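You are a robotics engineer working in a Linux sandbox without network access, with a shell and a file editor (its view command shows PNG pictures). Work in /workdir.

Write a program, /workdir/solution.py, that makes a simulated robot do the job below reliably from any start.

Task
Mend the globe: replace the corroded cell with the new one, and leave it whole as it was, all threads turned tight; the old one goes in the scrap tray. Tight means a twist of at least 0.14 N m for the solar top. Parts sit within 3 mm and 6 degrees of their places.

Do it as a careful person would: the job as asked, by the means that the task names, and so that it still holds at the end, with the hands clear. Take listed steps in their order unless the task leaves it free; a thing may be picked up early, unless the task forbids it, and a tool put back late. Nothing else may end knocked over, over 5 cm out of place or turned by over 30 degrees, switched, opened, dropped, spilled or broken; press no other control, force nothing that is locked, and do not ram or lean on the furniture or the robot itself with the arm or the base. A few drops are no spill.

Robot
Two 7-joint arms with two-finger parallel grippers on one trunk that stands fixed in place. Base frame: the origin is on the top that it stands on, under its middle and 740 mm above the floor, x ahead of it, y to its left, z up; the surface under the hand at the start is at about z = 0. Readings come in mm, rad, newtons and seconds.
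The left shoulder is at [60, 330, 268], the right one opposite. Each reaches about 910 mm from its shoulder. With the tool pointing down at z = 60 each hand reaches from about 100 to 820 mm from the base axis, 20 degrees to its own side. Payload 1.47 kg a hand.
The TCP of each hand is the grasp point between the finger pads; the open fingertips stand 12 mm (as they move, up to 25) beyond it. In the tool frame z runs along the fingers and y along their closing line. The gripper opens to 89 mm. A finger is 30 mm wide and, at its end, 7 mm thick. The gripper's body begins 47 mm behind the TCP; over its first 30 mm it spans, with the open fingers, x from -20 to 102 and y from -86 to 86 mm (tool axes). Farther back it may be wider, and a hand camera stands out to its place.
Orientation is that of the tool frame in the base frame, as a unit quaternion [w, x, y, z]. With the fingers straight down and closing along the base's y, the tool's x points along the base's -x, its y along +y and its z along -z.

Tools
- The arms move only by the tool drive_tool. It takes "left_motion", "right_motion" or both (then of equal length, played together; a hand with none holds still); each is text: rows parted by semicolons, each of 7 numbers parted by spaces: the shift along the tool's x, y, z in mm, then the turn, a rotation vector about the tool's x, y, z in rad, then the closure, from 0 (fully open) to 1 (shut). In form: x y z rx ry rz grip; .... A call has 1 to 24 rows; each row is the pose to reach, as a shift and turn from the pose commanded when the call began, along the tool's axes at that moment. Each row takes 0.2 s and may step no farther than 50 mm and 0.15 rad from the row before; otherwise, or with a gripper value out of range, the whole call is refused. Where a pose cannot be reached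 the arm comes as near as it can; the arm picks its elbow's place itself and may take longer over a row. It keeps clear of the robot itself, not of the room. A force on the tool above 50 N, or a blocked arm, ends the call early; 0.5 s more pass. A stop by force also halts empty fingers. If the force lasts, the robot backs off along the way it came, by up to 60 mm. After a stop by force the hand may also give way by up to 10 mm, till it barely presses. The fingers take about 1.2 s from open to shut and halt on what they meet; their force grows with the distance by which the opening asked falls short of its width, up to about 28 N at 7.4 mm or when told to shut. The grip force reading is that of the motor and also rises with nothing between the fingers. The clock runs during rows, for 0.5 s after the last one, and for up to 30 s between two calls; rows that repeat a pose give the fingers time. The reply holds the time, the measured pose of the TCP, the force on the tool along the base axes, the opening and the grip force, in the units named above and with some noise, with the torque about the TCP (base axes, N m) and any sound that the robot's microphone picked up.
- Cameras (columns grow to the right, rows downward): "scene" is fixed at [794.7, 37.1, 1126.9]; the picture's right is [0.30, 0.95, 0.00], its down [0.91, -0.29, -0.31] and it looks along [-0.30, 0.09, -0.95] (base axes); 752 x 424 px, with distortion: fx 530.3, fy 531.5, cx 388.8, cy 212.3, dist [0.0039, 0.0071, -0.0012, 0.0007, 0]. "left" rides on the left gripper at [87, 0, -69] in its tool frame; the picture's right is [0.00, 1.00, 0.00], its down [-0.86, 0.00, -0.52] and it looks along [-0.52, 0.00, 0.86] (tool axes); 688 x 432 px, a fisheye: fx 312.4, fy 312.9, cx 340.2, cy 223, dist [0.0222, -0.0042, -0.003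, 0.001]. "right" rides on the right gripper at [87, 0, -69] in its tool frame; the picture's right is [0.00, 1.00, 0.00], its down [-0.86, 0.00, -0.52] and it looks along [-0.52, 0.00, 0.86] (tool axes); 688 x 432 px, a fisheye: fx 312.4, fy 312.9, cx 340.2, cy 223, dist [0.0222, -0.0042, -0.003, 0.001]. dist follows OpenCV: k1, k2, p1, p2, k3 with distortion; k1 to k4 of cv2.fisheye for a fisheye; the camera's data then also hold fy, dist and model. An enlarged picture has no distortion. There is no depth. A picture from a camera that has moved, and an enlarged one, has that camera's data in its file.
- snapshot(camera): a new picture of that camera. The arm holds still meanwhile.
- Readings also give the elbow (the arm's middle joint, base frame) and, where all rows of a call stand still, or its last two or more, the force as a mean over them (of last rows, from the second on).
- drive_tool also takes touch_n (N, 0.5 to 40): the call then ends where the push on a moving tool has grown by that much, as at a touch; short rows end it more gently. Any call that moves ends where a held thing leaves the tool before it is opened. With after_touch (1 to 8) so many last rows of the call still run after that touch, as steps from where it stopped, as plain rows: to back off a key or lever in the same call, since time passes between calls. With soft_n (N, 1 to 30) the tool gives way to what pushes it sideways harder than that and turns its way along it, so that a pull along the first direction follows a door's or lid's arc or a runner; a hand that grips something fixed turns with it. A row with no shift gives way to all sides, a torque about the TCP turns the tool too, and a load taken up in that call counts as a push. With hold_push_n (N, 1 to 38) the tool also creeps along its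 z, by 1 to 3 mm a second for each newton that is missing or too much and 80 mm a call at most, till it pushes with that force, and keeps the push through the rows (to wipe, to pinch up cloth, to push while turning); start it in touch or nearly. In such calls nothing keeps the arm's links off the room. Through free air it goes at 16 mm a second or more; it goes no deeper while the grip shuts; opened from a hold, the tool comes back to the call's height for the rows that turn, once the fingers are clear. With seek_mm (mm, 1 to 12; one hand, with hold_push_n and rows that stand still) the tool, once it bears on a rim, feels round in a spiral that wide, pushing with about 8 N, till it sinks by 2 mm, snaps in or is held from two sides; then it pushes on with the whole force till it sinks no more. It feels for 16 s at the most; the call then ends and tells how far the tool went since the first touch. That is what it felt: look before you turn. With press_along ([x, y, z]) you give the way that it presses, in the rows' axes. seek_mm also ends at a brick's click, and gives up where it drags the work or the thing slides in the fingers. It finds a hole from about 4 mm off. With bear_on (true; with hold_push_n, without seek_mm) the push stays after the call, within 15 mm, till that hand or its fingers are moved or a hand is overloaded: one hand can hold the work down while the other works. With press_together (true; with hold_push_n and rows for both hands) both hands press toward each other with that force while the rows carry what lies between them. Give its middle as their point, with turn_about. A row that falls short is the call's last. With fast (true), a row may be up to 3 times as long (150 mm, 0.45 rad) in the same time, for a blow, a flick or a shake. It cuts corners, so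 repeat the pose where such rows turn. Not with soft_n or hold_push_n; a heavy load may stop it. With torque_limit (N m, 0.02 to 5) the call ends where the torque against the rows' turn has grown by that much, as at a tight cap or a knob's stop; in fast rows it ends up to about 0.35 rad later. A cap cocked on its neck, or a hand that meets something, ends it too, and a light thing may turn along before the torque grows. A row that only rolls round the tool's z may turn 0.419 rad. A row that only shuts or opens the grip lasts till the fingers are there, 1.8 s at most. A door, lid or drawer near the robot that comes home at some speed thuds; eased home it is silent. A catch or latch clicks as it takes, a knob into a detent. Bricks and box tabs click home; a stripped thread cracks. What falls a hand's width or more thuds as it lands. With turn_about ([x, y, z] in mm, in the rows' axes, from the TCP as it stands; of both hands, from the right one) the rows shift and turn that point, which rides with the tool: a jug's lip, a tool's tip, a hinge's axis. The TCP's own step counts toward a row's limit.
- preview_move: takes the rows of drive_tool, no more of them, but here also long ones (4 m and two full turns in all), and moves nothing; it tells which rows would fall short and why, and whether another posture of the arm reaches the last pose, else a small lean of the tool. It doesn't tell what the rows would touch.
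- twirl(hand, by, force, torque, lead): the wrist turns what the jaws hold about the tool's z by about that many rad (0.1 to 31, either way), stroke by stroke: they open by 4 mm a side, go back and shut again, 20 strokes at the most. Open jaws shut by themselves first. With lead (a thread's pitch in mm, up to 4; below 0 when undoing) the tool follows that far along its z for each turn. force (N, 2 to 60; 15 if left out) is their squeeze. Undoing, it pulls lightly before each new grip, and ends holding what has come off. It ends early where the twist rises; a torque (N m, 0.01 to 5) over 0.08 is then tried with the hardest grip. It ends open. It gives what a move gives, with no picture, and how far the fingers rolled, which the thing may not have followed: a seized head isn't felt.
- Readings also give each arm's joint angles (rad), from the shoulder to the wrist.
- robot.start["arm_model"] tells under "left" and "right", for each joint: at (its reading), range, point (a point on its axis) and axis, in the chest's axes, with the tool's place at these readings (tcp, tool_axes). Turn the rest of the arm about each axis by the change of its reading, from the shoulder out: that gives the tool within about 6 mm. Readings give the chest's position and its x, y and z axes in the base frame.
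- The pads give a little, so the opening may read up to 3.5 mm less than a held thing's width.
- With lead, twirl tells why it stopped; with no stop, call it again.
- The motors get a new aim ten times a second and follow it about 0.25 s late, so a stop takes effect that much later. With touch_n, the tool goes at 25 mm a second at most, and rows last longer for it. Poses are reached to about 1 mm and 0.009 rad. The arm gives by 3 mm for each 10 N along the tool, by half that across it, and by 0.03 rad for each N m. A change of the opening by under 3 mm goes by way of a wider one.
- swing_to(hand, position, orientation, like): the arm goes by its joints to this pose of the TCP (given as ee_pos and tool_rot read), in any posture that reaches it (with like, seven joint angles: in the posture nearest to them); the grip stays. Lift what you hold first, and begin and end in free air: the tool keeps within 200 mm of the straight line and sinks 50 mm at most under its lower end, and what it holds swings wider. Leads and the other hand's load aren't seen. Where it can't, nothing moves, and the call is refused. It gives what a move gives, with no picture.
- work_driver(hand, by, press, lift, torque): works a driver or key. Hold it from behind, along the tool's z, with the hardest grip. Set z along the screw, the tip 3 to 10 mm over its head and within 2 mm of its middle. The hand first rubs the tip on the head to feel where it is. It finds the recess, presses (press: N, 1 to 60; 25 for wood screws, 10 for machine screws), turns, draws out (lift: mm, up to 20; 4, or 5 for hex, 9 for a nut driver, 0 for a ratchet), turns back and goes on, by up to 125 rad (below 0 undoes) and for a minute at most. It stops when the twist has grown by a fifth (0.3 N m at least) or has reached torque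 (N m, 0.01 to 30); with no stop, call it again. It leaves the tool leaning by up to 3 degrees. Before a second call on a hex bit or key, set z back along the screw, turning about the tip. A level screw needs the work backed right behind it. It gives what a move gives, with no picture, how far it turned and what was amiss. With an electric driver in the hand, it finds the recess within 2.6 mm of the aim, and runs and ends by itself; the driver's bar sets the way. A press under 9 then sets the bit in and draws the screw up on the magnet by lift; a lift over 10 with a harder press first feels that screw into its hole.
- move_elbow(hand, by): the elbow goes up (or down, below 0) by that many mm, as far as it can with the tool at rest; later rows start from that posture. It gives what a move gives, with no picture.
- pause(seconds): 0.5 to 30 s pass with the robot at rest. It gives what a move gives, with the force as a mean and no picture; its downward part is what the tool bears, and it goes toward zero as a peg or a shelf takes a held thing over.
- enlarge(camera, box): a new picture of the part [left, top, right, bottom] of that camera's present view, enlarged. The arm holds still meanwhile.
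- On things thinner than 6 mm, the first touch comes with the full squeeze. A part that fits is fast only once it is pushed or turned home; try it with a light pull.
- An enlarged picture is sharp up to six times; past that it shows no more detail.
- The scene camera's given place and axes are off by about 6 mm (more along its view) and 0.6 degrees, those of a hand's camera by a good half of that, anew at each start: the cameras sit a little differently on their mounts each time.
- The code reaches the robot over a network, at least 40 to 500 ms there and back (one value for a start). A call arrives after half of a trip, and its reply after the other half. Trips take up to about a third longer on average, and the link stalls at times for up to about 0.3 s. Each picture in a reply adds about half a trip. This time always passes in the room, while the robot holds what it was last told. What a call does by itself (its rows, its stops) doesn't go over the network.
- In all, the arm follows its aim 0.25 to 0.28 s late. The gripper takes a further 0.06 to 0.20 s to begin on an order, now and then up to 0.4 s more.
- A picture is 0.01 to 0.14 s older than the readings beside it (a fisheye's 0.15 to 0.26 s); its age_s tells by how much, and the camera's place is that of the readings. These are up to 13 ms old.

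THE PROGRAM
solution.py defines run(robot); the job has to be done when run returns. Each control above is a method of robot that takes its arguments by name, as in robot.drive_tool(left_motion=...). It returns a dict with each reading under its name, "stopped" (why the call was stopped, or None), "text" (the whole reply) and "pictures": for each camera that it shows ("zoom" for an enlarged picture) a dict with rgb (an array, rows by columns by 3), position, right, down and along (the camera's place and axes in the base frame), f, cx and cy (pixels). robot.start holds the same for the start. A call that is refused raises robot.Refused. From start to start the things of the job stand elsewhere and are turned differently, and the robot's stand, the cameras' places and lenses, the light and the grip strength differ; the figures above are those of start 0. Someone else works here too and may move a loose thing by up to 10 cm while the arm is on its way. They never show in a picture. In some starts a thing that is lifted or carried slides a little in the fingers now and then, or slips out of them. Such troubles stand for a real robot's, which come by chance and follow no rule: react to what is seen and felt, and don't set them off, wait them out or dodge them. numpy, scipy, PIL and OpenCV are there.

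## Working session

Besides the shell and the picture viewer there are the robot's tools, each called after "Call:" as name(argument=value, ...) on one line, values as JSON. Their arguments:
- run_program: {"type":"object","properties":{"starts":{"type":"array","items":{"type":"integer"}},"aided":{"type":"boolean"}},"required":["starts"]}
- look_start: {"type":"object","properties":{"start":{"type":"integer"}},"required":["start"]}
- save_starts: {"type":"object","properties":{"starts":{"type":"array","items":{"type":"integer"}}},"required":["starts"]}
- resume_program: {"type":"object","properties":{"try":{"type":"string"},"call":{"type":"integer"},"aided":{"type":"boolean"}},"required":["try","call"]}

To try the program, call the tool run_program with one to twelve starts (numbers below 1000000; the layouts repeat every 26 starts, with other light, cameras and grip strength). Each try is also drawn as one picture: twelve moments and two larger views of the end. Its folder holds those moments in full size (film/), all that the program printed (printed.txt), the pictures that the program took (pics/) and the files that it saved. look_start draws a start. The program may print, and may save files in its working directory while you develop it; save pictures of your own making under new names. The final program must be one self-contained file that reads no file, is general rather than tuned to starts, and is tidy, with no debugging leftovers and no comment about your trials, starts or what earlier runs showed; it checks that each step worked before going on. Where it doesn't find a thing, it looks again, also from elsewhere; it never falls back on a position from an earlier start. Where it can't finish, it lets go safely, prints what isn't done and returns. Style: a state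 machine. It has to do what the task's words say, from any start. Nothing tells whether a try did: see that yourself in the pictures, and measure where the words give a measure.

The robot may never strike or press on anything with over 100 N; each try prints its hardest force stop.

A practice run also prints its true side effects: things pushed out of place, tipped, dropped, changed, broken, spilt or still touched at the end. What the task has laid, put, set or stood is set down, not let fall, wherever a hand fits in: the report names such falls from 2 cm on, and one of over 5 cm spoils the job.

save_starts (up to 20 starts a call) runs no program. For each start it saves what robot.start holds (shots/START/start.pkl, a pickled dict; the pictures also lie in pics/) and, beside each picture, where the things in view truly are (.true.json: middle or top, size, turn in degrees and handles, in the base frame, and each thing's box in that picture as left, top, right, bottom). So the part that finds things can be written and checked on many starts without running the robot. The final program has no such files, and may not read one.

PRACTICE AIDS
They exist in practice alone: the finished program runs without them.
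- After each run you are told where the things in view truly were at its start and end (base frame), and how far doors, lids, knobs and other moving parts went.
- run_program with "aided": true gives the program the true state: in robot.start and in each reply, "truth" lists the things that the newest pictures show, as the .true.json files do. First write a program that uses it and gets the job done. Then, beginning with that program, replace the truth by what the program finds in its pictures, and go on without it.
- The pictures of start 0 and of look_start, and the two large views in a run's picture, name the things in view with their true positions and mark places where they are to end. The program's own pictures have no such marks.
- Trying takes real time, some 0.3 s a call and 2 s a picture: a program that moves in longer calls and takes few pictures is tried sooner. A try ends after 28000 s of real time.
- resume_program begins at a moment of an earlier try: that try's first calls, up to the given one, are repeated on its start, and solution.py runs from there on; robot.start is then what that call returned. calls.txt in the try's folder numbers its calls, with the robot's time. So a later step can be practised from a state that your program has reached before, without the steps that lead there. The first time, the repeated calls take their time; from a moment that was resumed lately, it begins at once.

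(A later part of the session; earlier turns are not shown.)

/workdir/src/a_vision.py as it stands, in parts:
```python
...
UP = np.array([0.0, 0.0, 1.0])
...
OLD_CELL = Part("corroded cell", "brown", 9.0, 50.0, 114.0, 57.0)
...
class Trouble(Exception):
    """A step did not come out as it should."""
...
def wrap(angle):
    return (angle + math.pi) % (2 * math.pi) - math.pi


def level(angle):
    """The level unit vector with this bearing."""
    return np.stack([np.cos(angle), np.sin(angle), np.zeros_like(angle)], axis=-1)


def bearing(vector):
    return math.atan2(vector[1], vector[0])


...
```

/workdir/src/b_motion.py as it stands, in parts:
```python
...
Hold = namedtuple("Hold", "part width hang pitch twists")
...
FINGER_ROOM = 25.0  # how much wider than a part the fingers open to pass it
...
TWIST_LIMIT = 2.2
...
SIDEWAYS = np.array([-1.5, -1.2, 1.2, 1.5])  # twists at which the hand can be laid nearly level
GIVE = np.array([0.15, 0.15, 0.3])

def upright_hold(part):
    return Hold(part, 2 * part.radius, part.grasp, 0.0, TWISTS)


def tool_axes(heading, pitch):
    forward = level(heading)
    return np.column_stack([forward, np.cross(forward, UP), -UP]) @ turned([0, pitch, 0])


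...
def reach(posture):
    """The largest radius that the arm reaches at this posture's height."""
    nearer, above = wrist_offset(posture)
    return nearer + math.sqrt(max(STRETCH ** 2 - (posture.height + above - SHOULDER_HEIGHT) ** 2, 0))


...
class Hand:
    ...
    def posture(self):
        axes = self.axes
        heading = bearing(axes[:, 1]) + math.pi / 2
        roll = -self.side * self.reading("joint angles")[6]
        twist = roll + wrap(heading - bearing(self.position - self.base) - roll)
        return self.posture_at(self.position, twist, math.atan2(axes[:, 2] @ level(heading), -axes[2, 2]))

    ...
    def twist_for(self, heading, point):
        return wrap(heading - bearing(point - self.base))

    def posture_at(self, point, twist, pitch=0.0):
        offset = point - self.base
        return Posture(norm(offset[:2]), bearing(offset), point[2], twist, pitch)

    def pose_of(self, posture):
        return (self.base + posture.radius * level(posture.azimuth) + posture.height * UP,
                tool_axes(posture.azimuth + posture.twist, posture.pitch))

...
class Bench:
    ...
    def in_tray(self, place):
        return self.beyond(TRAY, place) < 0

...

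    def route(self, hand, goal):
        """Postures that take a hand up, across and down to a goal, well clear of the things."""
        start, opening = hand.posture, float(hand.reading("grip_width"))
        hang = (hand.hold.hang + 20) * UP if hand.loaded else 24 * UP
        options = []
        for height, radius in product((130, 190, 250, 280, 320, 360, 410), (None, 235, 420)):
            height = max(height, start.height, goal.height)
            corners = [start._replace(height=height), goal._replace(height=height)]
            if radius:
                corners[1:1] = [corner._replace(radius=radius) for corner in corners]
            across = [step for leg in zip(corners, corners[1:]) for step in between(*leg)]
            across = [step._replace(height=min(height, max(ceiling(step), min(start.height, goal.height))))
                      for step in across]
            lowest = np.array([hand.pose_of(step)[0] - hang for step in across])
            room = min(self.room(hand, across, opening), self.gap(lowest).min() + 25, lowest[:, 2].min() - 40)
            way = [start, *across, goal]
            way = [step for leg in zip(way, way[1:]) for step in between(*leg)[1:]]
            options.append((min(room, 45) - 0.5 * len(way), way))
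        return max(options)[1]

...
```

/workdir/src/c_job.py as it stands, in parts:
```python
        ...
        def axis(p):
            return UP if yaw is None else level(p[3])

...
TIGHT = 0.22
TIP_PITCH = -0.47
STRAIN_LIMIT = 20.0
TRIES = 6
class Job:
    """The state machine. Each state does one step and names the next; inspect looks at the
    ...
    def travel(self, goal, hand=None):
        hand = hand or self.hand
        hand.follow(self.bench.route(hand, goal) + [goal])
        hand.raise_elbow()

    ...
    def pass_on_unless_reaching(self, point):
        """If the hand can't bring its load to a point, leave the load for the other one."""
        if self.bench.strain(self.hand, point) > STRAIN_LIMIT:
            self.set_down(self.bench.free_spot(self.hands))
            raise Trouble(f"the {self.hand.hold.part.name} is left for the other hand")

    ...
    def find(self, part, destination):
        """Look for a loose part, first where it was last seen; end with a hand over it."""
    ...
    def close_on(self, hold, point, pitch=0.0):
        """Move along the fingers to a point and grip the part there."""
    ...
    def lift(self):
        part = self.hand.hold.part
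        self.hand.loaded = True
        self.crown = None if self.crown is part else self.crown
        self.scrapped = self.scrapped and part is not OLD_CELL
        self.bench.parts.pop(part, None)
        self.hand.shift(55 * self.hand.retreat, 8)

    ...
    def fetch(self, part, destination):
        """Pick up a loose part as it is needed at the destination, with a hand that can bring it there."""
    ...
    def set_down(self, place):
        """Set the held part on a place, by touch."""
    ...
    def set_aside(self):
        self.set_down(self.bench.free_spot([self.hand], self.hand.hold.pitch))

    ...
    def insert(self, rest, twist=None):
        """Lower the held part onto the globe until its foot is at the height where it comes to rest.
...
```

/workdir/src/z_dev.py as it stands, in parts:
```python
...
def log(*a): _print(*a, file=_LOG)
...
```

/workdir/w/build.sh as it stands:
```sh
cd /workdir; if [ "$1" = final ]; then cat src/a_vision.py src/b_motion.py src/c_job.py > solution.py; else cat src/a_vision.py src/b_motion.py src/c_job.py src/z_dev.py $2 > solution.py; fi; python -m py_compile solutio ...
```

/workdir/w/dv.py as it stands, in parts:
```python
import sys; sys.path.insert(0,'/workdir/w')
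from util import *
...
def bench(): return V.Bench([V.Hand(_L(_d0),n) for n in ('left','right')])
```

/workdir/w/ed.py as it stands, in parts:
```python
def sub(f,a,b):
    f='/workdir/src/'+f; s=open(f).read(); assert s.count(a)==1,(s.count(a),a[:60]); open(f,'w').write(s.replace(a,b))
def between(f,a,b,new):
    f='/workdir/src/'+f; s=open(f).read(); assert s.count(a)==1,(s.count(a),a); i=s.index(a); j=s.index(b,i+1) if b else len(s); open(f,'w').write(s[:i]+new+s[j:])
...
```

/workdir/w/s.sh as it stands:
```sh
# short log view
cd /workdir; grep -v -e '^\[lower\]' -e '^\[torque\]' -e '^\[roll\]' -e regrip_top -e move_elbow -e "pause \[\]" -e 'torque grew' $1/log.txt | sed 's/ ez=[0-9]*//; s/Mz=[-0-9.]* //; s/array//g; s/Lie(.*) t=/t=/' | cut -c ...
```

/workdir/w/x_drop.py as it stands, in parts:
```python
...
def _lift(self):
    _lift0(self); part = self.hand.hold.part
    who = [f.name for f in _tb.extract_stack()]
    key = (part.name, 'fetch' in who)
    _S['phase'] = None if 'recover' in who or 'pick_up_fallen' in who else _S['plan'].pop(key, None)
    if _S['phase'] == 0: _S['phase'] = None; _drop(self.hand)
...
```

```bash
cd /workdir && sed -n 381,740p src/c_job.py; cat src/z_dev.py; cat w/ed.py
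```

```text
    def pass_on_unless_reaching(self, point):
        """If the hand can't bring its load to a point, leave the load for the other one."""
        if self.bench.strain(self.hand, point) > STRAIN_LIMIT:
            self.set_down(self.bench.free_spot(self.hands))
            raise Trouble(f"the {self.hand.hold.part.name} is left for the other hand")

    # ------------------------------------------------------------------------ looking

    def further_views(self):
        """Lists of new views: at first none, then from one place over the table after another."""
        yield []
        for (radius, azimuth, twist), hand in product(((430, 0.7, 0), (480, 0.1, 0), (260, 1.2, -1.2)), self.hands):
            for other in self.hands:
                if other is not hand:
                    self.park(other)
            hand.release()
            self.travel(Posture(radius, hand.side * azimuth, 370, hand.side * twist, 0), hand)
            yield [hand.look(), self.link.look("scene")]

    def locate_globe(self, view):
        """Measure the globe's axis anew in a view from near by, and return the sighting."""
        bench, doubt = self.bench, 0.3 if self.hand.calibrated else 5
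        axis, misfit, sighting = fit_globe(view, bench.globe, doubt)
        if misfit > 1.5:
            elsewhere = find_globe(bench, [view])
            if elsewhere is not None:
                axis, misfit, sighting = fit_globe(view, elsewhere, doubt)
        if misfit > 2.5:
            raise Astray("the globe is not where it was")
        bench.globe = axis
        return sighting

    def view_globe(self, twist=None):
        """Look down at the globe's neck, past whatever the hand holds."""
        hand, bench = self.hand, self.bench
        if twist is None:
            twist = bench.best_twist(hand, at_height(bench.globe, 165), WIDE_OPEN, "globe")
        for _ in range(3):
            before = bench.globe
            goal = hand.posture_at(self.at_neck() - 30 * level(hand.posture_at(before, 0).azimuth + twist), twist)
            if norm((hand.position - before)[:2]) < 40 and hand.position[2] > 210:
                hand.move(goal)
            else:
                self.travel(goal)
            view = hand.look()
            self.locate_globe(view)
            if norm(bench.globe - before) < 12:
                return view
        raise Astray("the globe does not stay in its place")

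    def view_tray(self):
        """Look down at the scrap tray, and return the middle of its floor."""
        bench = self.bench
        for _ in range(3):
            before = at_height(bench.boxes[TRAY], TRAY.floor)
            self.travel(self.vantage(before + 170 * UP, bench.best_twist(self.hand, before + 60 * UP, 45)))
            pose = find_box(bench, TRAY, [self.hand.look()])
            if pose is None:
                break
            bench.boxes[TRAY] = pose
            if norm(pose[:2] - before[:2]) < 20:
                return at_height(pose, TRAY.floor)
        raise Astray("the scrap tray is not where it was")

    def calibrate(self):
        """Find how the hand's camera sits on its mount, from views of the globe from all sides."""
        hand, bench = self.hand, self.bench
        sightings = []
        for share, height, ahead, aside in ((0.5, 320, -20, 0), (0.95, 250, -25, 35), (0.7, 245, 0, -45),
                                            (0.3, 245, -45, 0), (0.05, 250, -25, 0)):
            twist = np.interp(share, (0, 1), self.twist_range())
            axes = hand.pose_of(hand.posture_at(bench.globe, twist))[1]
            goal = self.vantage(at_height(bench.globe, height) + axes @ [ahead, aside, 0], twist)
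            if bench.strain(hand, hand.pose_of(goal)[0]) < STRAIN_LIMIT:
                self.travel(goal)
                with suppress(Astray):
                    sightings.append(self.locate_globe(hand.look()))
        if len(sightings) < 3:
            raise Astray("the globe does not show from near by")
        hand.mount = fit_mount(sightings, bench.globe)
        hand.calibrated = True
        views = [view for view, _ in sightings]
        bench.views += views
        self.note_boxes(views)

    def note_boxes(self, views):
        for box in (TRAY, BOARD):
            pose = find_box(self.bench, box, views)
            if pose is not None:
                self.bench.boxes[box] = pose

    def note_part(self, part, views):
        """Remember where most of these views show a loose part, or that none does."""
        places = [place for view in views for place, _ in spot_part(self.bench, part, view)
                  if all(norm((place - wrong)[:2]) > 40 for wrong in self.searched[part])]
        self.bench.parts.pop(part, None)
        if places:
            near = self.link.fallen.get(part, self.bench.globe)
            place = max(places, key=lambda one: (norm(one - places) < 40).sum() - norm(one - near) / 500)
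            self.bench.parts[part] = Lie(at_height(place, part.length / 2), UP)

    def examine(self, part, place):
        """Look at a loose part from two sides until it is seen at rest; return how it lies, or None."""
        hand, bench = self.hand, self.bench
        hand.release()
        for _ in range(5):
            twist = bench.best_twist(hand, at_height(place, part.grasp), 2 * part.radius + FINGER_ROOM, part)
            sightings = []
            for rise, turn in ((115, -math.copysign(0.8, twist)), (55, 0)):
                self.travel(self.vantage(at_height(place, part.grasp + rise), twist + turn))
                view = hand.look()
                before = place
                found = [one for one in spot_part(bench, part, view) if norm(one[0] - before) < 160]
                if not found:
                    return None
                place, outline = min(found, key=lambda one: norm(one[0] - before))
                bench.parts[part] = Lie(at_height(place, part.length / 2), UP)
                if norm((place - before)[:2]) > 20:
                    break
                sightings.append((view, outline))
            else:
                lie = fit_lie(part, sightings, place, 1.8 if hand.calibrated else 4.5)
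                if lie:
                    bench.parts[part] = lie if part is OLD_CELL else self.tell_ends(part, lie, view)
                    return bench.parts[part]
        return None

    def tell_ends(self, part, lie, view):
        """The lie of a part with its axis made to point to its upper end; one that has not fallen is upright."""
        if not lie.axis[2]:
            self.link.fallen[part] = lie.middle
            options = []
            for axis in (lie.axis, -lie.axis):
                point = lie.middle + (part.length / 2 + 20) * axis + (part.radius + 45) * UP
                goal = self.vantage(point, self.hand.twist_for(bearing(axis), point))
                if abs(goal.twist) < TWIST_LIMIT:
                    options.append((goal.height / 20 + abs(goal.twist), goal, axis))
            _, goal, axis = min(options)
            self.travel(goal)
            lie, view = lie._replace(axis=axis), self.hand.look()
        return lie._replace(axis=-lie.axis) if part in self.link.fallen and shows_underside(part, view, lie) else lie

    def find(self, part, destination):
        """Look for a loose part, first where it was last seen; end with a hand over it."""
        further = self.further_views()
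        while True:
            if part in self.bench.parts:
                place = self.bench.parts[part].middle
                self.take_hand(at_height(place, part.grasp), destination)
                self.searched[part].append(self.bench.parts.pop(part).middle)
                lie = self.examine(part, place)
                if lie:
                    self.searched[part].clear()
                    return lie
            views = next(further, None)
            if views is None:
                self.searched[part].clear()
                raise Trouble(f"the {part.name} is nowhere to be seen")
            self.note_part(part, views or [self.hand.look(), self.link.look("scene")])

    # ------------------------------------------------------------------------ handling parts

    def close_on(self, hold, point, pitch=0.0):
        """Move along the fingers to a point and grip the part there."""
        hand = self.hand
        hand.hold = hold
        hand.release(hold.width + FINGER_ROOM)
        back = hand.retreat
        depth = (hand.position - point) @ back
        hand.settle(point + depth * back, pitch=pitch)
        if hand.shift((1 - depth) * back, 5, touch_n=6)["stopped"]:
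            short = (hand.position - point) @ back
            if short > 8:
                raise Trouble(f"the hand met something on its way down to the {hold.part.name}")
            point = point + (short + 2) * back
        hand.settle(point, pitch=pitch)
        hand.grip()

    def lift(self):
        part = self.hand.hold.part
        self.hand.loaded = True
        self.crown = None if self.crown is part else self.crown
        self.scrapped = self.scrapped and part is not OLD_CELL
        self.bench.parts.pop(part, None)
        self.hand.shift(55 * self.hand.retreat, 8)

    def let_go(self):
        self.hand.ease()
        self.hand.release(self.hand.hold.width + FINGER_ROOM)
        self.hand.shift(60 * UP, 15)

    def fetch(self, part, destination):
        """Pick up a loose part as it is needed at the destination, with a hand that can bring it there."""
        for _ in range(5):
            lie = self.find(part, destination)
            if part is OLD_CELL:
                self.scrapped = self.bench.in_tray(lie.middle)
            if lie.axis[2] > 0:
                self.close_on(upright_hold(part), lie.middle + (part.grasp - part.length / 2) * UP)
                self.lift()
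            else:
                self.pick_up_fallen(part, lie)
            if lie.axis[2] > 0 or part is OLD_CELL and not self.hand.hold.pitch:
                return self.pass_on_unless_reaching(destination)
            self.set_aside()
        raise Trouble(f"the {part.name} can't be stood upright")

    def pick_up_fallen(self, part, lie):
        """Pick up a part that lies on its side or stands on its head.

        Tipped back from the part's upper end, the hand can give it a quarter turn and still clear the table.
        Where there is no room for that, it takes the part any way, to lay it down in the open.
        """
        hand, lying = self.hand, not lie.axis[2]
        high, wide = (part.radius, part.length / 2) if lying else (part.length / 2, part.radius)
        rise = max(0, 31 - high)
        options = []
        for turn, pitch in product(np.arange(0, 6, math.pi / (2 if lying else 6)), (0.0, TIP_PITCH)):
            heading = bearing(lie.axis) + turn
            ahead = max(27 - wide, rise / 2) if pitch else 0
            width = part.length if lying and abs(math.sin(turn)) > 0.5 else 2 * part.radius
            if pitch and not (lying and turn) and part is not OLD_CELL:
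                hold, merit = Hold(part, width, wide + ahead, pitch + math.pi / 2, SIDEWAYS), 12
            else:
                twists = [twist for twist in wrap(SIDEWAYS + turn) if abs(twist) < TWIST_LIMIT]
                hold, merit = Hold(part, width, high + rise, pitch, twists), 10 * pitch - 3 * (width == part.length)
            points = (lie.middle + rise * UP + ahead * level(heading)
                      - np.outer((0, 25, 50, 75), tool_axes(heading, pitch)[:, 2]))
            way = [hand.posture_at(point, hand.twist_for(heading, point), pitch) for point in points]
            room = self.bench.room(hand, way, width + FINGER_ROOM, part)
            if room > 0 and all(abs(step.twist) < TWIST_LIMIT and step.radius < reach(step) for step in way):
                options.append((merit + min(room, 15) - abs(abs(way[0].twist) - 1.2), hold, way))
        if not options:
            raise Trouble(f"the hand has no room to take the {part.name} where it lies")
        _, hold, way = max(options, key=lambda option: option[0])
        self.travel(way[-1])
        self.close_on(hold, hand.pose_of(way[0])[0], way[0].pitch)
        self.lift()

    def set_down(self, place):
        """Set the held part on a place, by touch."""
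        hand = self.hand
        part, width, hang, pitch, twists = hand.hold
        twist = self.bench.best_twist(hand, place + hang * UP, width + FINGER_ROOM, None, pitch, twists)
        self.travel(hand.posture_at(place + (hang + 40) * UP, twist, pitch))
        if not hand.lower(75, 3):
            raise Trouble(f"there is nothing to set the {part.name} on")
        self.let_go()
        self.bench.parts[part] = Lie(place + part.length / 2 * UP, UP)

    def set_aside(self):
        self.set_down(self.bench.free_spot([self.hand], self.hand.hold.pitch))

    def take_from_globe(self, part, twist=None):
        self.hand.settle(at_height(self.bench.globe, 222), twist)
        self.close_on(upright_hold(part), at_height(self.bench.globe, part.seat + part.grasp))

    def insert(self, rest, twist=None):
        """Lower the held part onto the globe until its foot is at the height where it comes to rest.

        If it is held up on the way, push a little harder, and then feel round for the way in.
        """
        hand, part = self.hand, self.hand.hold.part
        foot = fit_held(hand, part, self.view_globe(twist))
        point = at_height(self.bench.globe, rest) - foot

        def left():
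            return hand.position[2] - point[2]

        hand.settle(point + 55 * UP)
        hand.settle(point + 45 * UP)
        if not hand.lower(54, 3, step=2.5):
            raise Trouble(f"the {part.name} met nothing on the globe")
        if left() > 3:
            hand.lower(left() + 5, 6, step=2)
        if left() > 3:
            hand.drive([np.zeros(6)] * 4, hold_push_n=6, seek_mm=4)
            hand.ease()
            hand.lower(max(left(), 0) + 5, 3, step=2)
        if left() > 10:
            raise Trouble(f"the {part.name} does not go into its place")

    # ------------------------------------------------------------------------ the thread

    def twist_range(self):
        """The widest range of twist in which the hand turns freely on the solar top."""
        hand, runs = self.hand, [[]]
        grasp = at_height(self.bench.globe, TOP.seat + TOP.grasp)
        for twist in TWISTS:
            if self.bench.room(hand, [hand.posture_at(grasp, twist)], WIDE_OPEN, "globe") > 12:
                runs[-1].append(twist)
            else:
                runs.append([])
        widest = max(runs, key=len)
        if len(widest) < 12:
            raise Trouble("there is no room to turn the solar top")
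        return widest[0], widest[-1]

    def regrip_top(self, twist):
        hand = self.hand
        hand.ease()
        height = hand.position[2]
        hand.release(hand.hold.width + FINGER_ROOM)
        while abs(hand.posture.twist - twist) > 0.05:
            hand.roll(np.clip(hand.posture.twist - twist, -2.8, 2.8), 0.4)
        self.locate_globe(hand.look())
        hand.settle(at_height(self.bench.globe, height))
        hand.grip()

    def comes_free(self):
        """Pull lightly on the part in the fingers, and lift it if it follows."""
        hand = self.hand
        hand.ease()
        for _ in range(6):
            hand.shift(1.5 * UP)
            if hand.force()[2] < -3.5:
                return False
        self.lift()
        return True

    def screw_down(self):
        """Turn the top in the fingers home; tell whether it is tight at the end of its thread.

        Once it resists, it is turned in small steps, with a push that keeps the globe from turning along.
        """
        hand = self.hand
        low, high = self.twist_range()
        turn, small_steps, hard_steps = 0.0, 0, 0
        while turn < 22:
            if hand.posture.twist < low + (0.1 if small_steps else 0.8):
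                self.regrip_top(high)
            before = hand.posture.twist
            if small_steps:
                hand.roll(0.06, 0.02, hold_push_n=9)
                torque = hand.torque()
                small_steps = 4 if torque > 0.09 else small_steps - 1
                hard_steps += torque > 0.17
                if torque > TIGHT or hard_steps > 5:
                    return turn > FREE_TURN
            else:
                angle = min(before - low - 0.5, 2.8)
                step, limit = (0.28, 0.15) if turn + angle < FREE_TURN else (0.12, 0.08)
                if hand.roll(angle, step, hold_push_n=5, torque_limit=limit) or hand.torque() > 0.08:
                    small_steps = 4
            turn += max(before - hand.posture.twist, 0.05)
        return False


def run(robot):
    Job(robot).run()


# ======================= development footer
import pickle as _pk, time as _tm, traceback as _tb
np.set_printoptions(precision=2, suppress=True, linewidth=200)
_LOG = open('log.txt', 'w', buffering=1); _print = print; _T = {}; _J = []
def log(*a): _print(*a, file=_LOG)
def print(*a): _print(*a); log('PRINT', *a)
def _tr(n):
    t = _T.get(n); return None if t is None else np.array(t.get('centre', t.get('top')), float)
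_call = Link.call
def _c(self, tool, **a):
    r = _call(self, tool, **a)
    for t in r.get('truth') or []: _T[t['name']] = t
    x = [l for l in r['text'].split('\n') if not l.startswith(('left_', 'right_', 'time', 'chest', 'left joints', 'right joints', 'head pan')) and 'as much as was asked' not in l and l and l != 'taken' and 'an f, cx' not in l]
    if x or tool not in ('drive_tool', 'snapshot', 'pause'): log('    >', r.get('time'), tool, str(x)[:260])
    if tool == 'snapshot':
        c = a['camera']; h = [h for h in _J[0].hands if h.name == c]
        with open('looks.pkl', 'ab') as f: _pk.dump(dict(cam=c, time=self.readings['time'], pic={k: v for k, v in r['pictures'][c].items() if k != 'rgb'}, truth=r.get('truth'), T=_T, mount=h[0].mount if h else np.zeros(6), load=h[0].hold.part.name if h and h[0].loaded else None, who=[f.name for f in _tb.extract_stack() if f.filename == _tb.extract_stack()[-1].filename and f.name[0] != '_'], now={k: v for k, v in self.readings.items() if k not in ('pictures', 'truth', 'arm_model')}), f)
    return r
Link.call = _c
def _st(h): return f"t={h.link.readings['time']} {h.name[0]} p={h.position.round(1)} b={h.posture.twist:.2f} F={h.reading('force')} Mz={h.reading('torque')[2]} w={h.reading('grip_width')} ez={h.reading('elbow')[2]:.0f}"
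def _wrapm(cls, n, post=None):
    f = getattr(cls, n)
    def _g(self, *a, **k):
        r = f(self, *a, **k); h = self if cls is Hand else self.hand
        log(f'[{n}]', *[x.name if hasattr(x, 'name') else (x.part.name, *np.round(x[1:4], 2).tolist()) if isinstance(x, Hold) else x for x in a], '->', r, _st(h) if h else '', post(self, a, r) if post else ''); return r
    setattr(cls, n, _g)
def _err(n, p):
    t = _tr(n); return '' if t is None or p is None else f'ERR {n} {np.array(p) - t[:len(p)]}'
_wrapm(Job, 'survey', lambda s, a, r: f"{_err('globe lantern', s.bench.globe[:2])} leaf={s.bench.leaflet} boxes={ {b.name: p for b, p in s.bench.boxes.items()} } parts={ {b.name: p.middle for b, p in s.bench.parts.items()} }")
_wrapm(Job, 'inspect', lambda s, a, r: f"{_err('globe lantern', s.bench.globe[:2])} g={s.bench.globe[:2]} crown={s.crown and s.crown.name}")
_wrapm(Job, 'calibrate', lambda s, a, r: f"{_err('scrap tray', s.bench.boxes[TRAY][:2])} mount={s.hand.mount[:3]} {np.degrees(s.hand.mount[3:])}")
_wrapm(Job, 'examine', lambda s, a, r: f"{_err(a[0].name, r and r.middle)} {r and (r.middle, r.axis)} tilt={_T.get(a[0].name, {}).get('tilt')}")
for _n in ('close_on', 'insert', 'set_down', 'regrip_top', 'comes_free', 'screw_down', 'recover', 'view_tray', 'pick_up_fallen'): _wrapm(Job, _n)
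for _n in ('lower', 'torque', 'roll'): _wrapm(Hand, _n)
_fh = fit_held
def fit_held(hand, part, view):
    r = _fh(hand, part, view); t = _tr(part.name)
    log('   held', part.name, hand.axes.T @ r, '' if t is None else f"true {hand.axes.T @ (t - part.length / 2 * UP - hand.position)} tilt {_T[part.name]['tilt']}"); return r
_fg = fit_globe
def fit_globe(*a):
    r = _fg(*a)
    if r[1] > 1: log('   globe misfit', r[0], round(r[1], 2), np.isfinite(r[2][1]).sum())
    return r
def run(robot):
    job = Job(robot); _J.append(job)
    for t in robot.start.get('truth') or []: _T[t['name']] = t
    try: job.run()
    except Exception: log(_tb.format_exc()); raise
    log('END', job.link.readings['time'], 'cpu', _tm.process_time())
def sub(f,a,b):
    f='/workdir/src/'+f; s=open(f).read(); assert s.count(a)==1,(s.count(a),a[:60]); open(f,'w').write(s.replace(a,b))
def between(f,a,b,new):
    f='/workdir/src/'+f; s=open(f).read(); assert s.count(a)==1,(s.count(a),a); i=s.index(a); j=s.index(b,i+1) if b else len(s); open(f,'w').write(s[:i]+new+s[j:])
A,B,C,D='a_vision.py','b_motion.py','c_job.py','z_dev.py'
```

```bash
cd /workdir && ls runs/026_start63; for s in 63 67; do echo == $s; cat runs/026_start$s/printed.txt | head -20; sh w/s.sh runs/026_start$s 220 | sed -n '/DROP corroded/,/put_in_new/p' | head -40; done
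```

```text
calls.txt
film
film.png
log.txt
looks.pkl
pics
printed.txt
solution.py
== 63
take_off_top: the solar top slipped out of the hand
scrap_old_cell: the corroded cell slipped out of the hand
The globe is mended: new cell in, cap clicked home, top tight, old cell in the tray.
DROP corroded cell [249.5 -56.  279.8]
    > 261.0 drive_tool ['heard: thud']
PRINT scrap_old_cell: the corroded cell slipped out of the hand
[recover] -> None t=268.6 l p=[249.7 -57.  280.3] b=-0.00 F=[ 0.1 -0.8  0. ] w=24.5 
[inspect] -> scrap_old_cell t=273.4 l p=[462.3  54.8 250.8] b=-0.00 F=[ 0.  -0.5  0.1] w=24.5 ERR globe lantern [0.21 0.65] g=[486.21  36.65] crown=None
[examine] corroded cell [241.91 -57.21  25.  ] -> t=288.9 l p=[253.6 -49.8 113. ] b=-0.00 F=[-0.5  0.5  0.1] w=88.6 ERR corroded cell [-0.83  0.81 -4.  ] (([250.17, -55.19,  25.  ]), ([0., 0., 1.])) tilt=0
[close_on] ('corroded cell', 18.0, 57.0, 0.0) [250.17 -55.19  57.  ] -> None t=307.3 l p=[249.7 -55.6  56.4] b=0.00 F=[ 0.   0.4 -0.1] w=17.8 
[view_tray] -> [253.1  -55.75   4.  ] t=313.3 l p=[249.  -56.7 173.6] b=0.00 F=[ 0.3 -0.4  0. ] w=17.8 
[set_down] [253.1  -55.75   4.  ] -> None t=327.0 l p=[253.4 -54.7 116.5] b=-0.01 F=[ 1.5 -0.3 -0.6] w=42.7 
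[inspect] -> put_in_new_cell t=334.7 l p=[459.5  53.1 251.8] b=0.00 F=[-0.1 -0.8 -0.9] w=42.7 ERR globe lantern [0.16 0.63] g=[486.16  36.63] crown=None
== 67
scrap_old_cell: the corroded cell slipped out of the hand
press_on_cap: the contact cap slipped out of the hand
The globe is mended: new cell in, cap clicked home, top tight, old cell in the tray.
DROP corroded cell [192.7 143.5 279.4]
    > 213.6 drive_tool ['heard: thud']
PRINT scrap_old_cell: the corroded cell slipped out of the hand
[recover] -> None t=219.3 l p=[192.2 143.6 279.9] b=1.59 F=[ 0.8  0.5 -0.2] w=25.0 
[inspect] -> scrap_old_cell t=223.5 l p=[148.6 -44.3 251.7] b=1.34 F=[-0.2 -0.6 -0.1] w=25.0 ERR globe lantern [ 0.15 -0.29] g=[176.15 -42.29] crown=None
[examine] corroded cell [192.64 146.84  25.  ] -> t=235.4 l p=[190.  148.3 109.9] b=1.09 F=[ 0.   0.2 -0.3] w=88.8 ERR corroded cell [-0.11 -0.23 -4.  ] (([193.89, 143.77,  25.  ]), ([0., 0., 1.])) tilt=0
[close_on] ('corroded cell', 18.0, 57.0, 0.0) [193.89 143.77  57.  ] -> None t=249.5 l p=[194.6 143.3  57. ] b=1.10 F=[0.5 0.5 0.4] w=18.0 
[view_tray] -> [192.2  139.41   4.  ] t=254.6 l p=[194.2 143.1 173.1] b=1.10 F=[ 0.9 -0.7 -0.3] w=18.0 
[set_down] [192.2  139.41   4.  ] -> None t=267.6 l p=[193.7 140.7 119.1] b=0.23 F=[-0.3 -0.8 -0.2] w=42.4 
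[inspect] -> put_in_new_cell t=273.6 l p=[162.1 -14.9 249.6] b=0.13 F=[-0.4  0.5 -0.6] w=42.4 ERR globe lantern [-0.14 -0.26] g=[175.86 -42.26] crown=None
```

```bash
cd /workdir && for s in 71; do echo == $s; cat runs/026_start$s/printed.txt | head -20; sh w/s.sh runs/026_start$s 220 | sed -n '/DROP corroded/,/put_in_new/p' | head -40; done
```

```text
== 71
take_off_top: the solar top slipped out of the hand
scrap_old_cell: the corroded cell slipped out of the hand
The globe is mended: new cell in, cap clicked home, top tight, old cell in the tray.
DROP corroded cell [228.9 -24.8 280.8]
    > 275.8 drive_tool ['heard: thud']
PRINT scrap_old_cell: the corroded cell slipped out of the hand
[recover] -> None t=283.1 l p=[228.6 -25.3 280.5] b=0.85 F=[-1.  -1.  -0.5] w=24.9 
[inspect] -> scrap_old_cell t=288.0 l p=[327.4 169.6 251.3] b=0.49 F=[0.1 0.  0. ] w=24.9 ERR globe lantern [-0.07 -0.1 ] g=[357.93 170.9 ] crown=None
[examine] corroded cell [222.68 -30.43  25.  ] -> t=304.4 l p=[229.2 -24.6 113.8] b=0.13 F=[-0.5 -1.1 -0.9] w=88.3 ERR corroded cell [-0.54  0.16 -4.  ] (([227.46, -25.84,  25.  ]), ([0., 0., 1.])) tilt=0
[close_on] ('corroded cell', 18.0, 57.0, 0.0) [227.46 -25.84  57.  ] -> None t=323.0 l p=[227.4 -26.4  57. ] b=0.13 F=[-0.2  0.1  0.3] w=17.6 
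[view_tray] -> [228.88 -23.98   4.  ] t=329.1 l p=[227.4 -25.5 172.2] b=0.12 F=[-0.1  0.1 -0.1] w=17.6 
[set_down] [228.88 -23.98   4.  ] -> None t=342.4 l p=[228.4 -25.6 117.1] b=0.00 F=[-0.5  0.6  0.2] w=42.5 
[inspect] -> put_in_new_cell t=349.9 l p=[330.8 184.7 253.2] b=-0.00 F=[-0.4 -0.3  0.6] w=42.5 ERR globe lantern [ 0.16 -0.35] g=[358.16 170.65] crown=None
```

```bash
cd /workdir && cat runs/026_start68/printed.txt; sh w/s.sh runs/026_start68 230 | head -70
```

```text
take_off_top: the solar top slipped out of the hand
press_on_cap: the contact cap slipped out of the hand
press_on_cap: the hand met something on its way down to the contact cap
press_on_cap: the hand met something on its way down to the contact cap
press_on_cap: the hand met something on its way down to the contact cap
press_on_cap: the hand met something on its way down to the contact cap
press_on_cap: the hand met something on its way down to the contact cap
Not finished: the new cell is not in place under its cap; the solar top is not screwed tight
PLAN {('contact cap', True): np.float64(0.6), ('solar top', False): np.float64(0.5)}
[survey] -> inspect  ERR globe lantern [6.7  4.63] leaf=[873.8   82.     6.19] boxes={'scrap tray': ([269.24, -19.26,   2.78]), 'cell board': ([736.05, -74.47,   1.37])} parts={'new cell': ([605.08,  77.71,  25.  ])}
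[calibrate] -> None t=53.2 r p=[473.7 -33.8 250.2] b=-1.98 F=[-0.4  0.  -0.7] w=88.9 ERR scrap tray [-2.5   2.14] mount=[-3.17 -0.09 -1.93] [-0.11  0.06 -0.32]
[inspect] -> take_off_top t=60.0 r p=[450.5 -67.2 250.1] b=-0.00 F=[ 0.3 -0.1 -0.2] w=88.9 ERR globe lantern [0.11 0.55] g=[479.11 -52.45] crown=solar top
[close_on] ('solar top', 58.0, 28.0, 0.0) [479.11 -52.45 162.  ] -> None t=77.8 r p=[479.1 -52.3 162.5] b=-2.20 F=[0.  0.4 0.6] w=57.8 
[comes_free] -> True t=143.2 r p=[480.1 -51.9 230.2] b=2.20 F=[-0.2  0.6 -0.3] w=57.1 
DROP solar top [ 539.4 -192.8  249.5]
    > 147.8 drive_tool ['heard: thud']
PRINT take_off_top: the solar top slipped out of the hand
[recover] -> None t=154.5 r p=[ 539.1 -192.   279. ] b=1.49 F=[ 0.1 -0.8 -0.6] w=24.7 
[inspect] -> pull_off_cap t=158.1 r p=[486.8 -80.3 251. ] b=1.34 F=[0.5 0.6 1.5] w=24.7 ERR globe lantern [0.14 1.08] g=[479.14 -51.92] crown=contact cap
[close_on] ('contact cap', 34.0, 27.0, 0.0) [479.14 -51.92 171.  ] -> None t=176.3 r p=[478.6 -51.6 171.5] b=1.34 F=[ 1.5  1.2 -0.8] w=34.2 
    > 179.0 drive_tool ['heard: pop']
[set_down] [ 480. -270.    0.] -> None t=195.3 r p=[ 480.4 -270.2   89.6] b=1.23 F=[0.4 0.3 0.1] w=58.9 
[inspect] -> scrap_old_cell t=200.2 r p=[485.6 -83.  250.3] b=1.23 F=[0.1 0.2 0.3] w=58.9 ERR globe lantern [0.21 0.99] g=[479.21 -52.01] crown=corroded cell
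[close_on] ('corroded cell', 18.0, 57.0, 0.0) [479.3  -51.71 171.  ] -> None t=223.3 r p=[479.9 -52.8 171.2] b=1.22 F=[-0.6  0.7  0. ] w=18.0 
[view_tray] -> [259.38 -33.53   4.  ] t=230.5 r p=[255.8 -30.  174.8] b=0.84 F=[ 0.3  0.2 -0.8] w=18.0 
[set_down] [259.38 -33.53   4.  ] -> None t=242.0 r p=[260.3 -34.2 120.2] b=0.74 F=[-0.1 -0.4 -0.7] w=42.7 
[inspect] -> put_in_new_cell t=248.5 r p=[474.7 -81.  248.3] b=0.74 F=[-0.3  0.1  0.7] w=42.7 ERR globe lantern [0.21 0.85] g=[479.21 -52.15] crown=None
[examine] new cell [605.08  77.71  25.  ] -> t=260.0 r p=[598.   78.2 113.2] b=-0.61 F=[-0.5 -0.1  0.1] w=88.3 ERR new cell [-0.91 -0.07  0.  ] (([599.09,  80.93,  25.  ]), ([0., 0., 1.])) tilt=0
[close_on] ('new cell', 18.0, 57.0, 0.0) [599.09  80.93  57.  ] -> None t=275.6 r p=[598.9  80.4  56.2] b=-0.62 F=[ 0.5 -0.1 -0.6] w=17.4 
   held new cell [-0. -0. 57.] true [ 1.35  0.11 56.  ] tilt 0
    > 296.9 drive_tool ['the right tool went since the first touch: [-0.1, 0.2, -26.9]', 'stopped in row 4 (right hand): it sank and bears again, or is held from two sides; the commanded pose is now the measured one']
[insert] 114.0 -> None t=300.4 r p=[478.6 -52.9 170.3] b=-0.13 F=[ 0.1 -0.5 -0.4] w=17.4 
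[inspect] -> press_on_cap t=308.3 r p=[454.6 -68.3 248.8] b=-0.00 F=[ 0.4 -0.2  0.2] w=42.4 ERR globe lantern [0.38 1.13] g=[479.38 -51.87] crown=new cell
[examine] contact cap [ 480. -270.   13.] -> t=320.6 r p=[ 481.9 -273.3   80.7] b=-1.58 F=[-0.1 -0.5  0.2] w=88.4 ERR contact cap [-0.2   1.74  0.  ] (([ 480.8 , -270.26,   13.  ]), ([0., 0., 1.])) tilt=0
[close_on] ('contact cap', 34.0, 27.0, 0.0) [ 480.8  -270.26   27.  ] -> None t=332.7 r p=[ 481.2 -269.    27.5] b=-1.59 F=[ 0.7  0.2 -0.2] w=33.5 
DROP contact cap [ 478.2 -169.2  278. ]
    > 340.1 drive_tool ['heard: thud']
PRINT press_on_cap: the contact cap slipped out of the hand
[recover] -> None t=346.7 r p=[ 478.1 -169.2  279.9] b=-0.80 F=[ 0.5 -0.3 -0.8] w=24.8 
[inspect] -> press_on_cap t=351.1 r p=[453.9 -68.7 250.9] b=0.00 F=[-0.5 -0.1 -0.1] w=24.8 ERR globe lantern [0.38 0.84] g=[479.38 -52.16] crown=new cell
[examine] contact cap [ 489.54 -158.38   13.  ] -> t=363.4 r p=[ 480.9 -152.3  158.5] b=-1.22 F=[-0.4  0.7  0.1] w=88.9 ERR contact cap [-1.39  1.35  0.  ] (([ 486.61, -148.65,   13.  ]), ([0., 0., 1.])) tilt=0
PRINT press_on_cap: the hand met something on its way down to the contact cap
[recover] -> None t=377.4 r p=[ 488.3 -150.1  177.8] b=-1.21 F=[-0.1  0.3  0.1] w=58.8 
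[inspect] -> press_on_cap t=382.6 r p=[452.4 -63.9 249.4] b=-0.13 F=[ 0.1 -0.5 -0.3] w=58.8 ERR globe lantern [0.19 0.8 ] g=[479.19 -52.2 ] crown=new cell
[examine] contact cap [ 486.61 -148.65   13.  ] -> t=394.4 r p=[ 487.6 -150.1  141.9] b=-1.46 F=[-0.1  0.8  0.1] w=88.8 ERR contact cap [-0.77  1.7   0.  ] (([ 487.23, -148.3 ,   13.  ]), ([0., 0., 1.])) tilt=0
PRINT press_on_cap: the hand met something on its way down to the contact cap
[recover] -> None t=410.2 r p=[ 488.3 -148.3  112.6] b=-1.46 F=[ 0.1 -0.4 -0.1] w=58.7 
[inspect] -> press_on_cap t=416.7 r p=[453.1 -68.  249.6] b=-0.01 F=[ 0.2  0.2 -0.2] w=58.7 ERR globe lantern [0.4  0.91] g=[479.4  -52.09] crown=new cell
[examine] contact cap [ 487.23 -148.3    13.  ] -> t=428.6 r p=[ 486.6 -151.6  141.9] b=-1.46 F=[-0.2 -0.9 -0.6] w=88.8 ERR contact cap [-1.17  1.97  0.  ] (([ 486.83, -148.03,   13.  ]), ([0., 0., 1.])) tilt=0
PRINT press_on_cap: the hand met something on its way down to the contact cap
[recover] -> None t=444.4 r p=[ 486.1 -146.8  116. ] b=-1.46 F=[0.1 0.6 0.1] w=58.4 
[inspect] -> press_on_cap t=450.8 r p=[454.6 -67.3 249.9] b=-0.01 F=[-0.4  0.1 -0.4] w=58.4 ERR globe lantern [-0.04  1.12] g=[478.96 -51.88] crown=new cell
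[examine] contact cap [ 486.83 -148.03   13.  ] -> t=462.6 r p=[ 489.1 -151.3  139.1] b=-1.47 F=[-0.4  0.4 -0.3] w=88.7 ERR contact cap [-0.53  1.6   0.  ] (([ 487.47, -148.4 ,   13.  ]), ([0., 0., 1.])) tilt=0
PRINT press_on_cap: the hand met something on its way down to the contact cap
[recover] -> None t=475.2 r p=[ 486.  -146.4  110.6] b=-1.47 F=[ 0.3 -0.6  0.6] w=58.7 
[inspect] -> press_on_cap t=480.0 r p=[454.3 -41.5 252.6] b=-0.98 F=[ 0.   0.6 -0.2] w=58.7 ERR globe lantern [0.45 0.56] g=[478.45 -52.44] crown=new cell
[examine] contact cap [ 487.47 -148.4    13.  ] -> t=490.8 r p=[ 487.3 -149.5  139.2] b=-1.46 F=[ 0.4 -0.5 -0.6] w=88.7 ERR contact cap [-1.06  2.06  0.  ] (([ 486.94, -147.94,   13.  ]), ([0., 0., 1.])) tilt=0
PRINT press_on_cap: the hand met something on its way down to the contact cap
[recover] -> None t=504.2 r p=[ 486.8 -148.3  111.5] b=-1.47 F=[ 0.1  0.6 -0.5] w=58.8 
[inspect] -> press_on_cap t=510.4 r p=[450.9 -66.7 250.2] b=-0.12 F=[0.  0.3 0.7] w=58.8 ERR globe lantern [-0.31  0.81] g=[478.69 -52.19] crown=new cell
PRINT Not finished: the new cell is not in place under its cap; the solar top is not screwed tight
END 510.4 cpu 36.111308071
```

View /workdir/runs/026_start68/film.png

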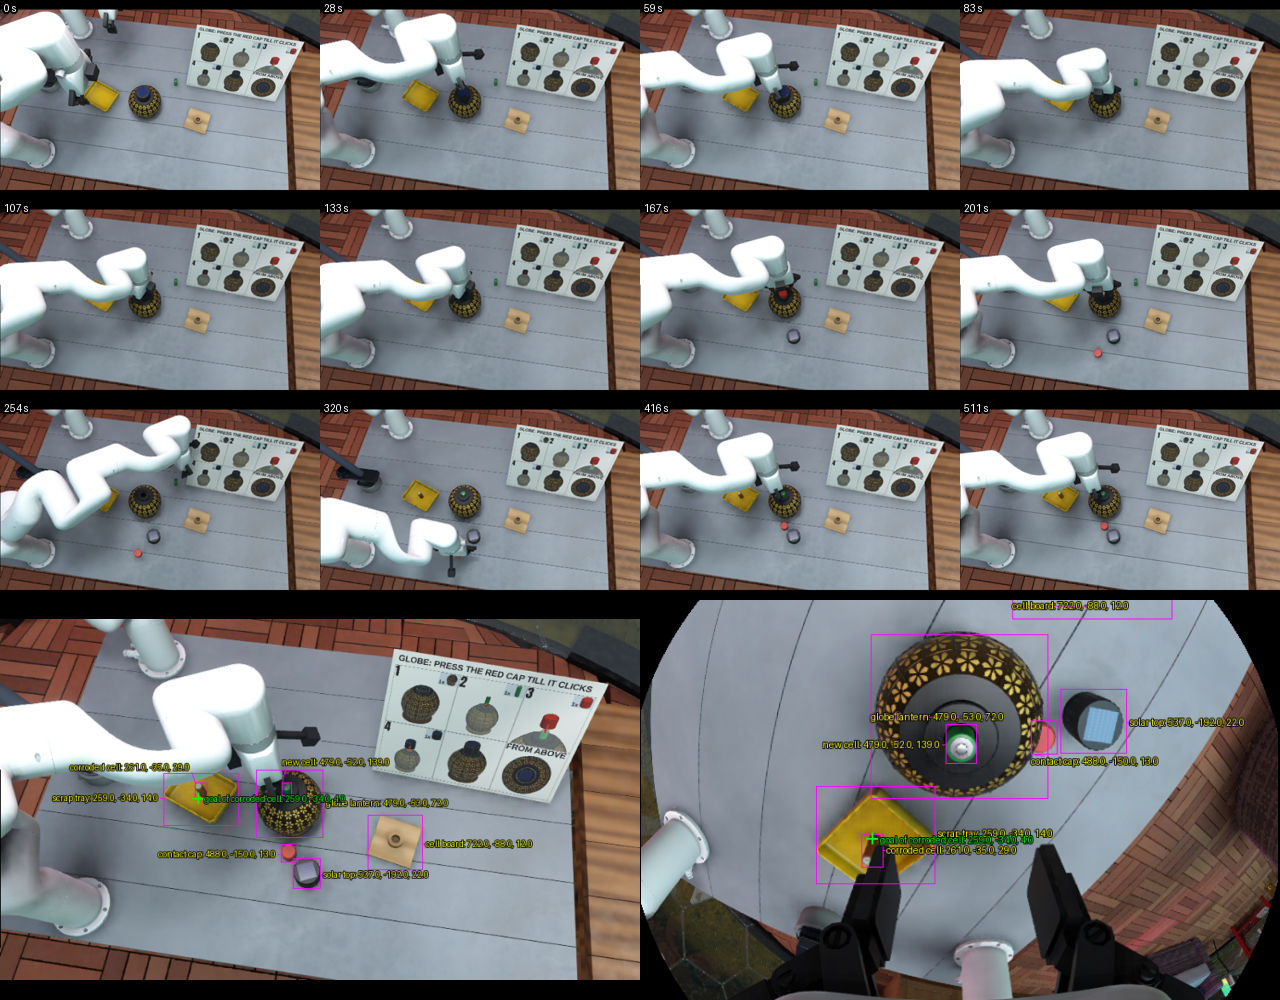

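```bash
cd /workdir && cp -r src src_bak_026 && cat > /tmp/e.py <<'EOF'
import sys; sys.path.insert(0,'/workdir/w')
from ed import *
between(C, '    def fetch(self, part, destination):', '    def set_down(self, place):', '''    def fetch(self, part, destination):
        """Pick up a loose part as it is needed at the destination, with a hand that can bring it there."""
        for _ in range(5):
            lie = self.find(part, destination)
            if part is OLD_CELL:
                self.scrapped = self.bench.in_tray(lie.middle)
            self.pick_up(part, lie)
            if not self.hand.hold.pitch and (lie.axis[2] > 0 or part is OLD_CELL):
                return self.pass_on_unless_reaching(destination)
            self.set_aside()
        raise Trouble(f"the {part.name} can't be stood upright in the open")

    def pick_up(self, part, lie):
        """Pick up a part: from straight above if it stands upright with room round it, else as best it can be."""
        hand, hold = self.hand, upright_hold(part)
        foot = lie.middle - part.length / 2 * UP
        way = [hand.posture_at(foot + (part.grasp + rise) * UP, hand.posture.twist) for rise in (0, 25, 50)]
        if lie.axis[2] <= 0 or self.bench.room(hand, way, hold.width + FINGER_ROOM, part) < 0:
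            grasps = self.bench.awkward_grasps(hand, part, lie)
            if grasps:
                _, hold, way = max(grasps, key=lambda grasp: grasp[0])
                self.travel(way[-1])
            elif lie.axis[2] <= 0:
                raise Trouble(f"the hand has no room to take the {part.name} where it lies")
        self.close_on(hold, hand.pose_of(way[0])[0], way[0].pitch)
        self.lift()

''')
sub(B, '''    def route(self, hand, goal):''', '''    def awkward_grasps(self, hand, part, lie):
        """The grasps, each as (merit, hold, way out), of a part that is hemmed in, on its side or on its head.

        Tipped back from the part's upper end, the hand can give it a quarter turn and still clear the table.
        Any other grasp serves to put the part down in the open as it is.
        """
        lying, upright = not lie.axis[2], lie.axis[2] > 0
        high, wide = (part.radius, part.length / 2) if lying else (part.length / 2, part.radius)
        rise = max(0, 31 - high)
        grasps = []
        for turn, pitch in product(np.arange(0, 6, math.pi / (2 if lying else 6)), (TIP_PITCH, 0.0)[:2 - upright]):
            heading = bearing(lie.axis) + turn
            ahead = rise / 2 if pitch else 0
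            width = part.length if lying and abs(math.sin(turn)) > 0.5 else 2 * part.radius
            if pitch and not (upright or lying and turn or part is OLD_CELL):
                ahead = max(27 - wide, ahead)
                hold, merit = Hold(part, width, wide + ahead, pitch + math.pi / 2, SIDEWAYS), 12
            else:
                twists = [twist for twist in wrap(SIDEWAYS + turn) if abs(twist) < TWIST_LIMIT]
                hold, merit = Hold(part, width, high + rise, pitch, twists), 10 * pitch - 3 * (width == part.length)
            points = (lie.middle + rise * UP + ahead * level(heading)
                      - np.outer((0, 25, 50, 75), tool_axes(heading, pitch)[:, 2]))
            way = [hand.posture_at(point, hand.twist_for(heading, point), pitch) for point in points]
            room = self.room(hand, way, width + FINGER_ROOM, part)
            if room > 0 and all(abs(step.twist) < TWIST_LIMIT and step.radius < reach(step) for step in way):
                grasps.append((merit + min(room, 15) - abs(abs(way[0].twist) - 1.2), hold, way))
        return grasps

    def route(self, hand, goal):''')
sub(B, '''        for turn, pitch in product(np.arange(0, 6, math.pi / (2 if lying else 6)), (TIP_PITCH, 0.0)[:2 - upright]):
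''', '''        pitches = [TIP_PITCH] if upright else [TIP_PITCH, 0.0]
        for turn, pitch in product(np.arange(0, 6, math.pi / (2 if lying else 6)), pitches):
''')
sub(C, 'TIP_PITCH = -0.47\n', '')
sub(B, 'GIVE = np.array', 'TIP_PITCH = -0.47\nGIVE = np.array')
sub(D, "'view_tray', 'pick_up_fallen')", "'view_tray')")
sub(D, "_fh = fit_held", '''_pu = Job.pick_up
def _pick_up(self, part, lie):
    hand = self.hand; foot = lie.middle - part.length / 2 * UP
    way = [hand.posture_at(foot + (part.grasp + rise) * UP, hand.posture.twist) for rise in (0, 25, 50)]
    log('   ROOM', part.name, round(self.bench.room(hand, way, 2 * part.radius + FINGER_ROOM, part), 1)); return _pu(self, part, lie)
Job.pick_up = _pick_up
_fh = fit_held''')
EOF
python /tmp/e.py && sed -i "s/'pick_up_fallen' in who/'_pu' in who or self.hand.hold.twists is not TWISTS/" w/x_drop.py && grep -n "_pu" w/x_drop.py && sh w/build.sh dev && tail -60 runs/026_start68/calls.txt | head -5 | cut -c1-200; grep -n "34[0-9]\.[0-9]" runs/026_start68/calls.txt | cut -c1-140
```

```text
14:    _S['phase'] = None if 'recover' in who or '_pu' in who or self.hand.hold.twists is not TWISTS else _S['plan'].pop(key, None)
1581 solution.py
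253 408.9 s drive_tool
254 410.2 s drive_tool
255 415.5 s drive_tool
256 416.7 s pause
257 416.9 s snapshot
208:208 340.1 s drive_tool
209:209 341.8 s drive_tool
210:210 343.1 s drive_tool
211:211 344.0 s drive_tool
212:212 345.7 s drive_tool
213:213 346.7 s drive_tool
214:214 349.9 s drive_tool
```

Call:
resume_program(try="026_start68", call=213, aided=true)

```text
start 68: the program ran to its end; ended at 650 s after 185 calls; force stops 0; side effects: none; picture: runs/027_start68/film.png
truly, at the start (base frame, mm): globe lantern middle [479.0, -53.0, 72.0], turned -48.0 degrees; new cell middle [600.0, 81.0, 25.0], turned -122.0 degrees; solar top middle [479.0, -53.0, 156.0], turned -48.0 degrees; scrap tray top [259.0, -34.0, 4.0], turned -21.0 degrees; scrap tray middle [259.0, -34.0, 14.0], turned -21.0 degrees
truly, at the end (base frame, mm): globe lantern middle [479.0, -53.0, 72.0], turned -48.0 degrees; new cell middle [479.0, -53.0, 139.0], turned -98.0 degrees; contact cap middle [485.0, -125.0, 17.0], turned 54.0 degrees; solar top middle [541.0, -184.0, 22.0], turned -68.0 degrees; corroded cell middle [259.0, -35.0, 29.0], turned -59.0 degrees; scrap tray top [259.0, -34.0, 4.0], turned -21.0 degrees; scrap tray middle [259.0, -34.0, 14.0], turned -21.0 degrees; cell board middle [722.0, -88.0, 12.0], turned -12.0 degrees
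press_on_cap: the hand has no room to take the contact cap where it lies
press_on_cap: the fingers missed the contact cap
press_on_cap: the hand has no room to take the contact cap where it lies
press_on_cap: the hand has no room to take the contact cap where it lies
press_on_cap: the hand has no room to take the contact cap where it lies
press_on_cap: the hand has no room to take the contact cap where it lies
Not finished: the new cell is not in place under its cap; the solar top is not screwed tight
```

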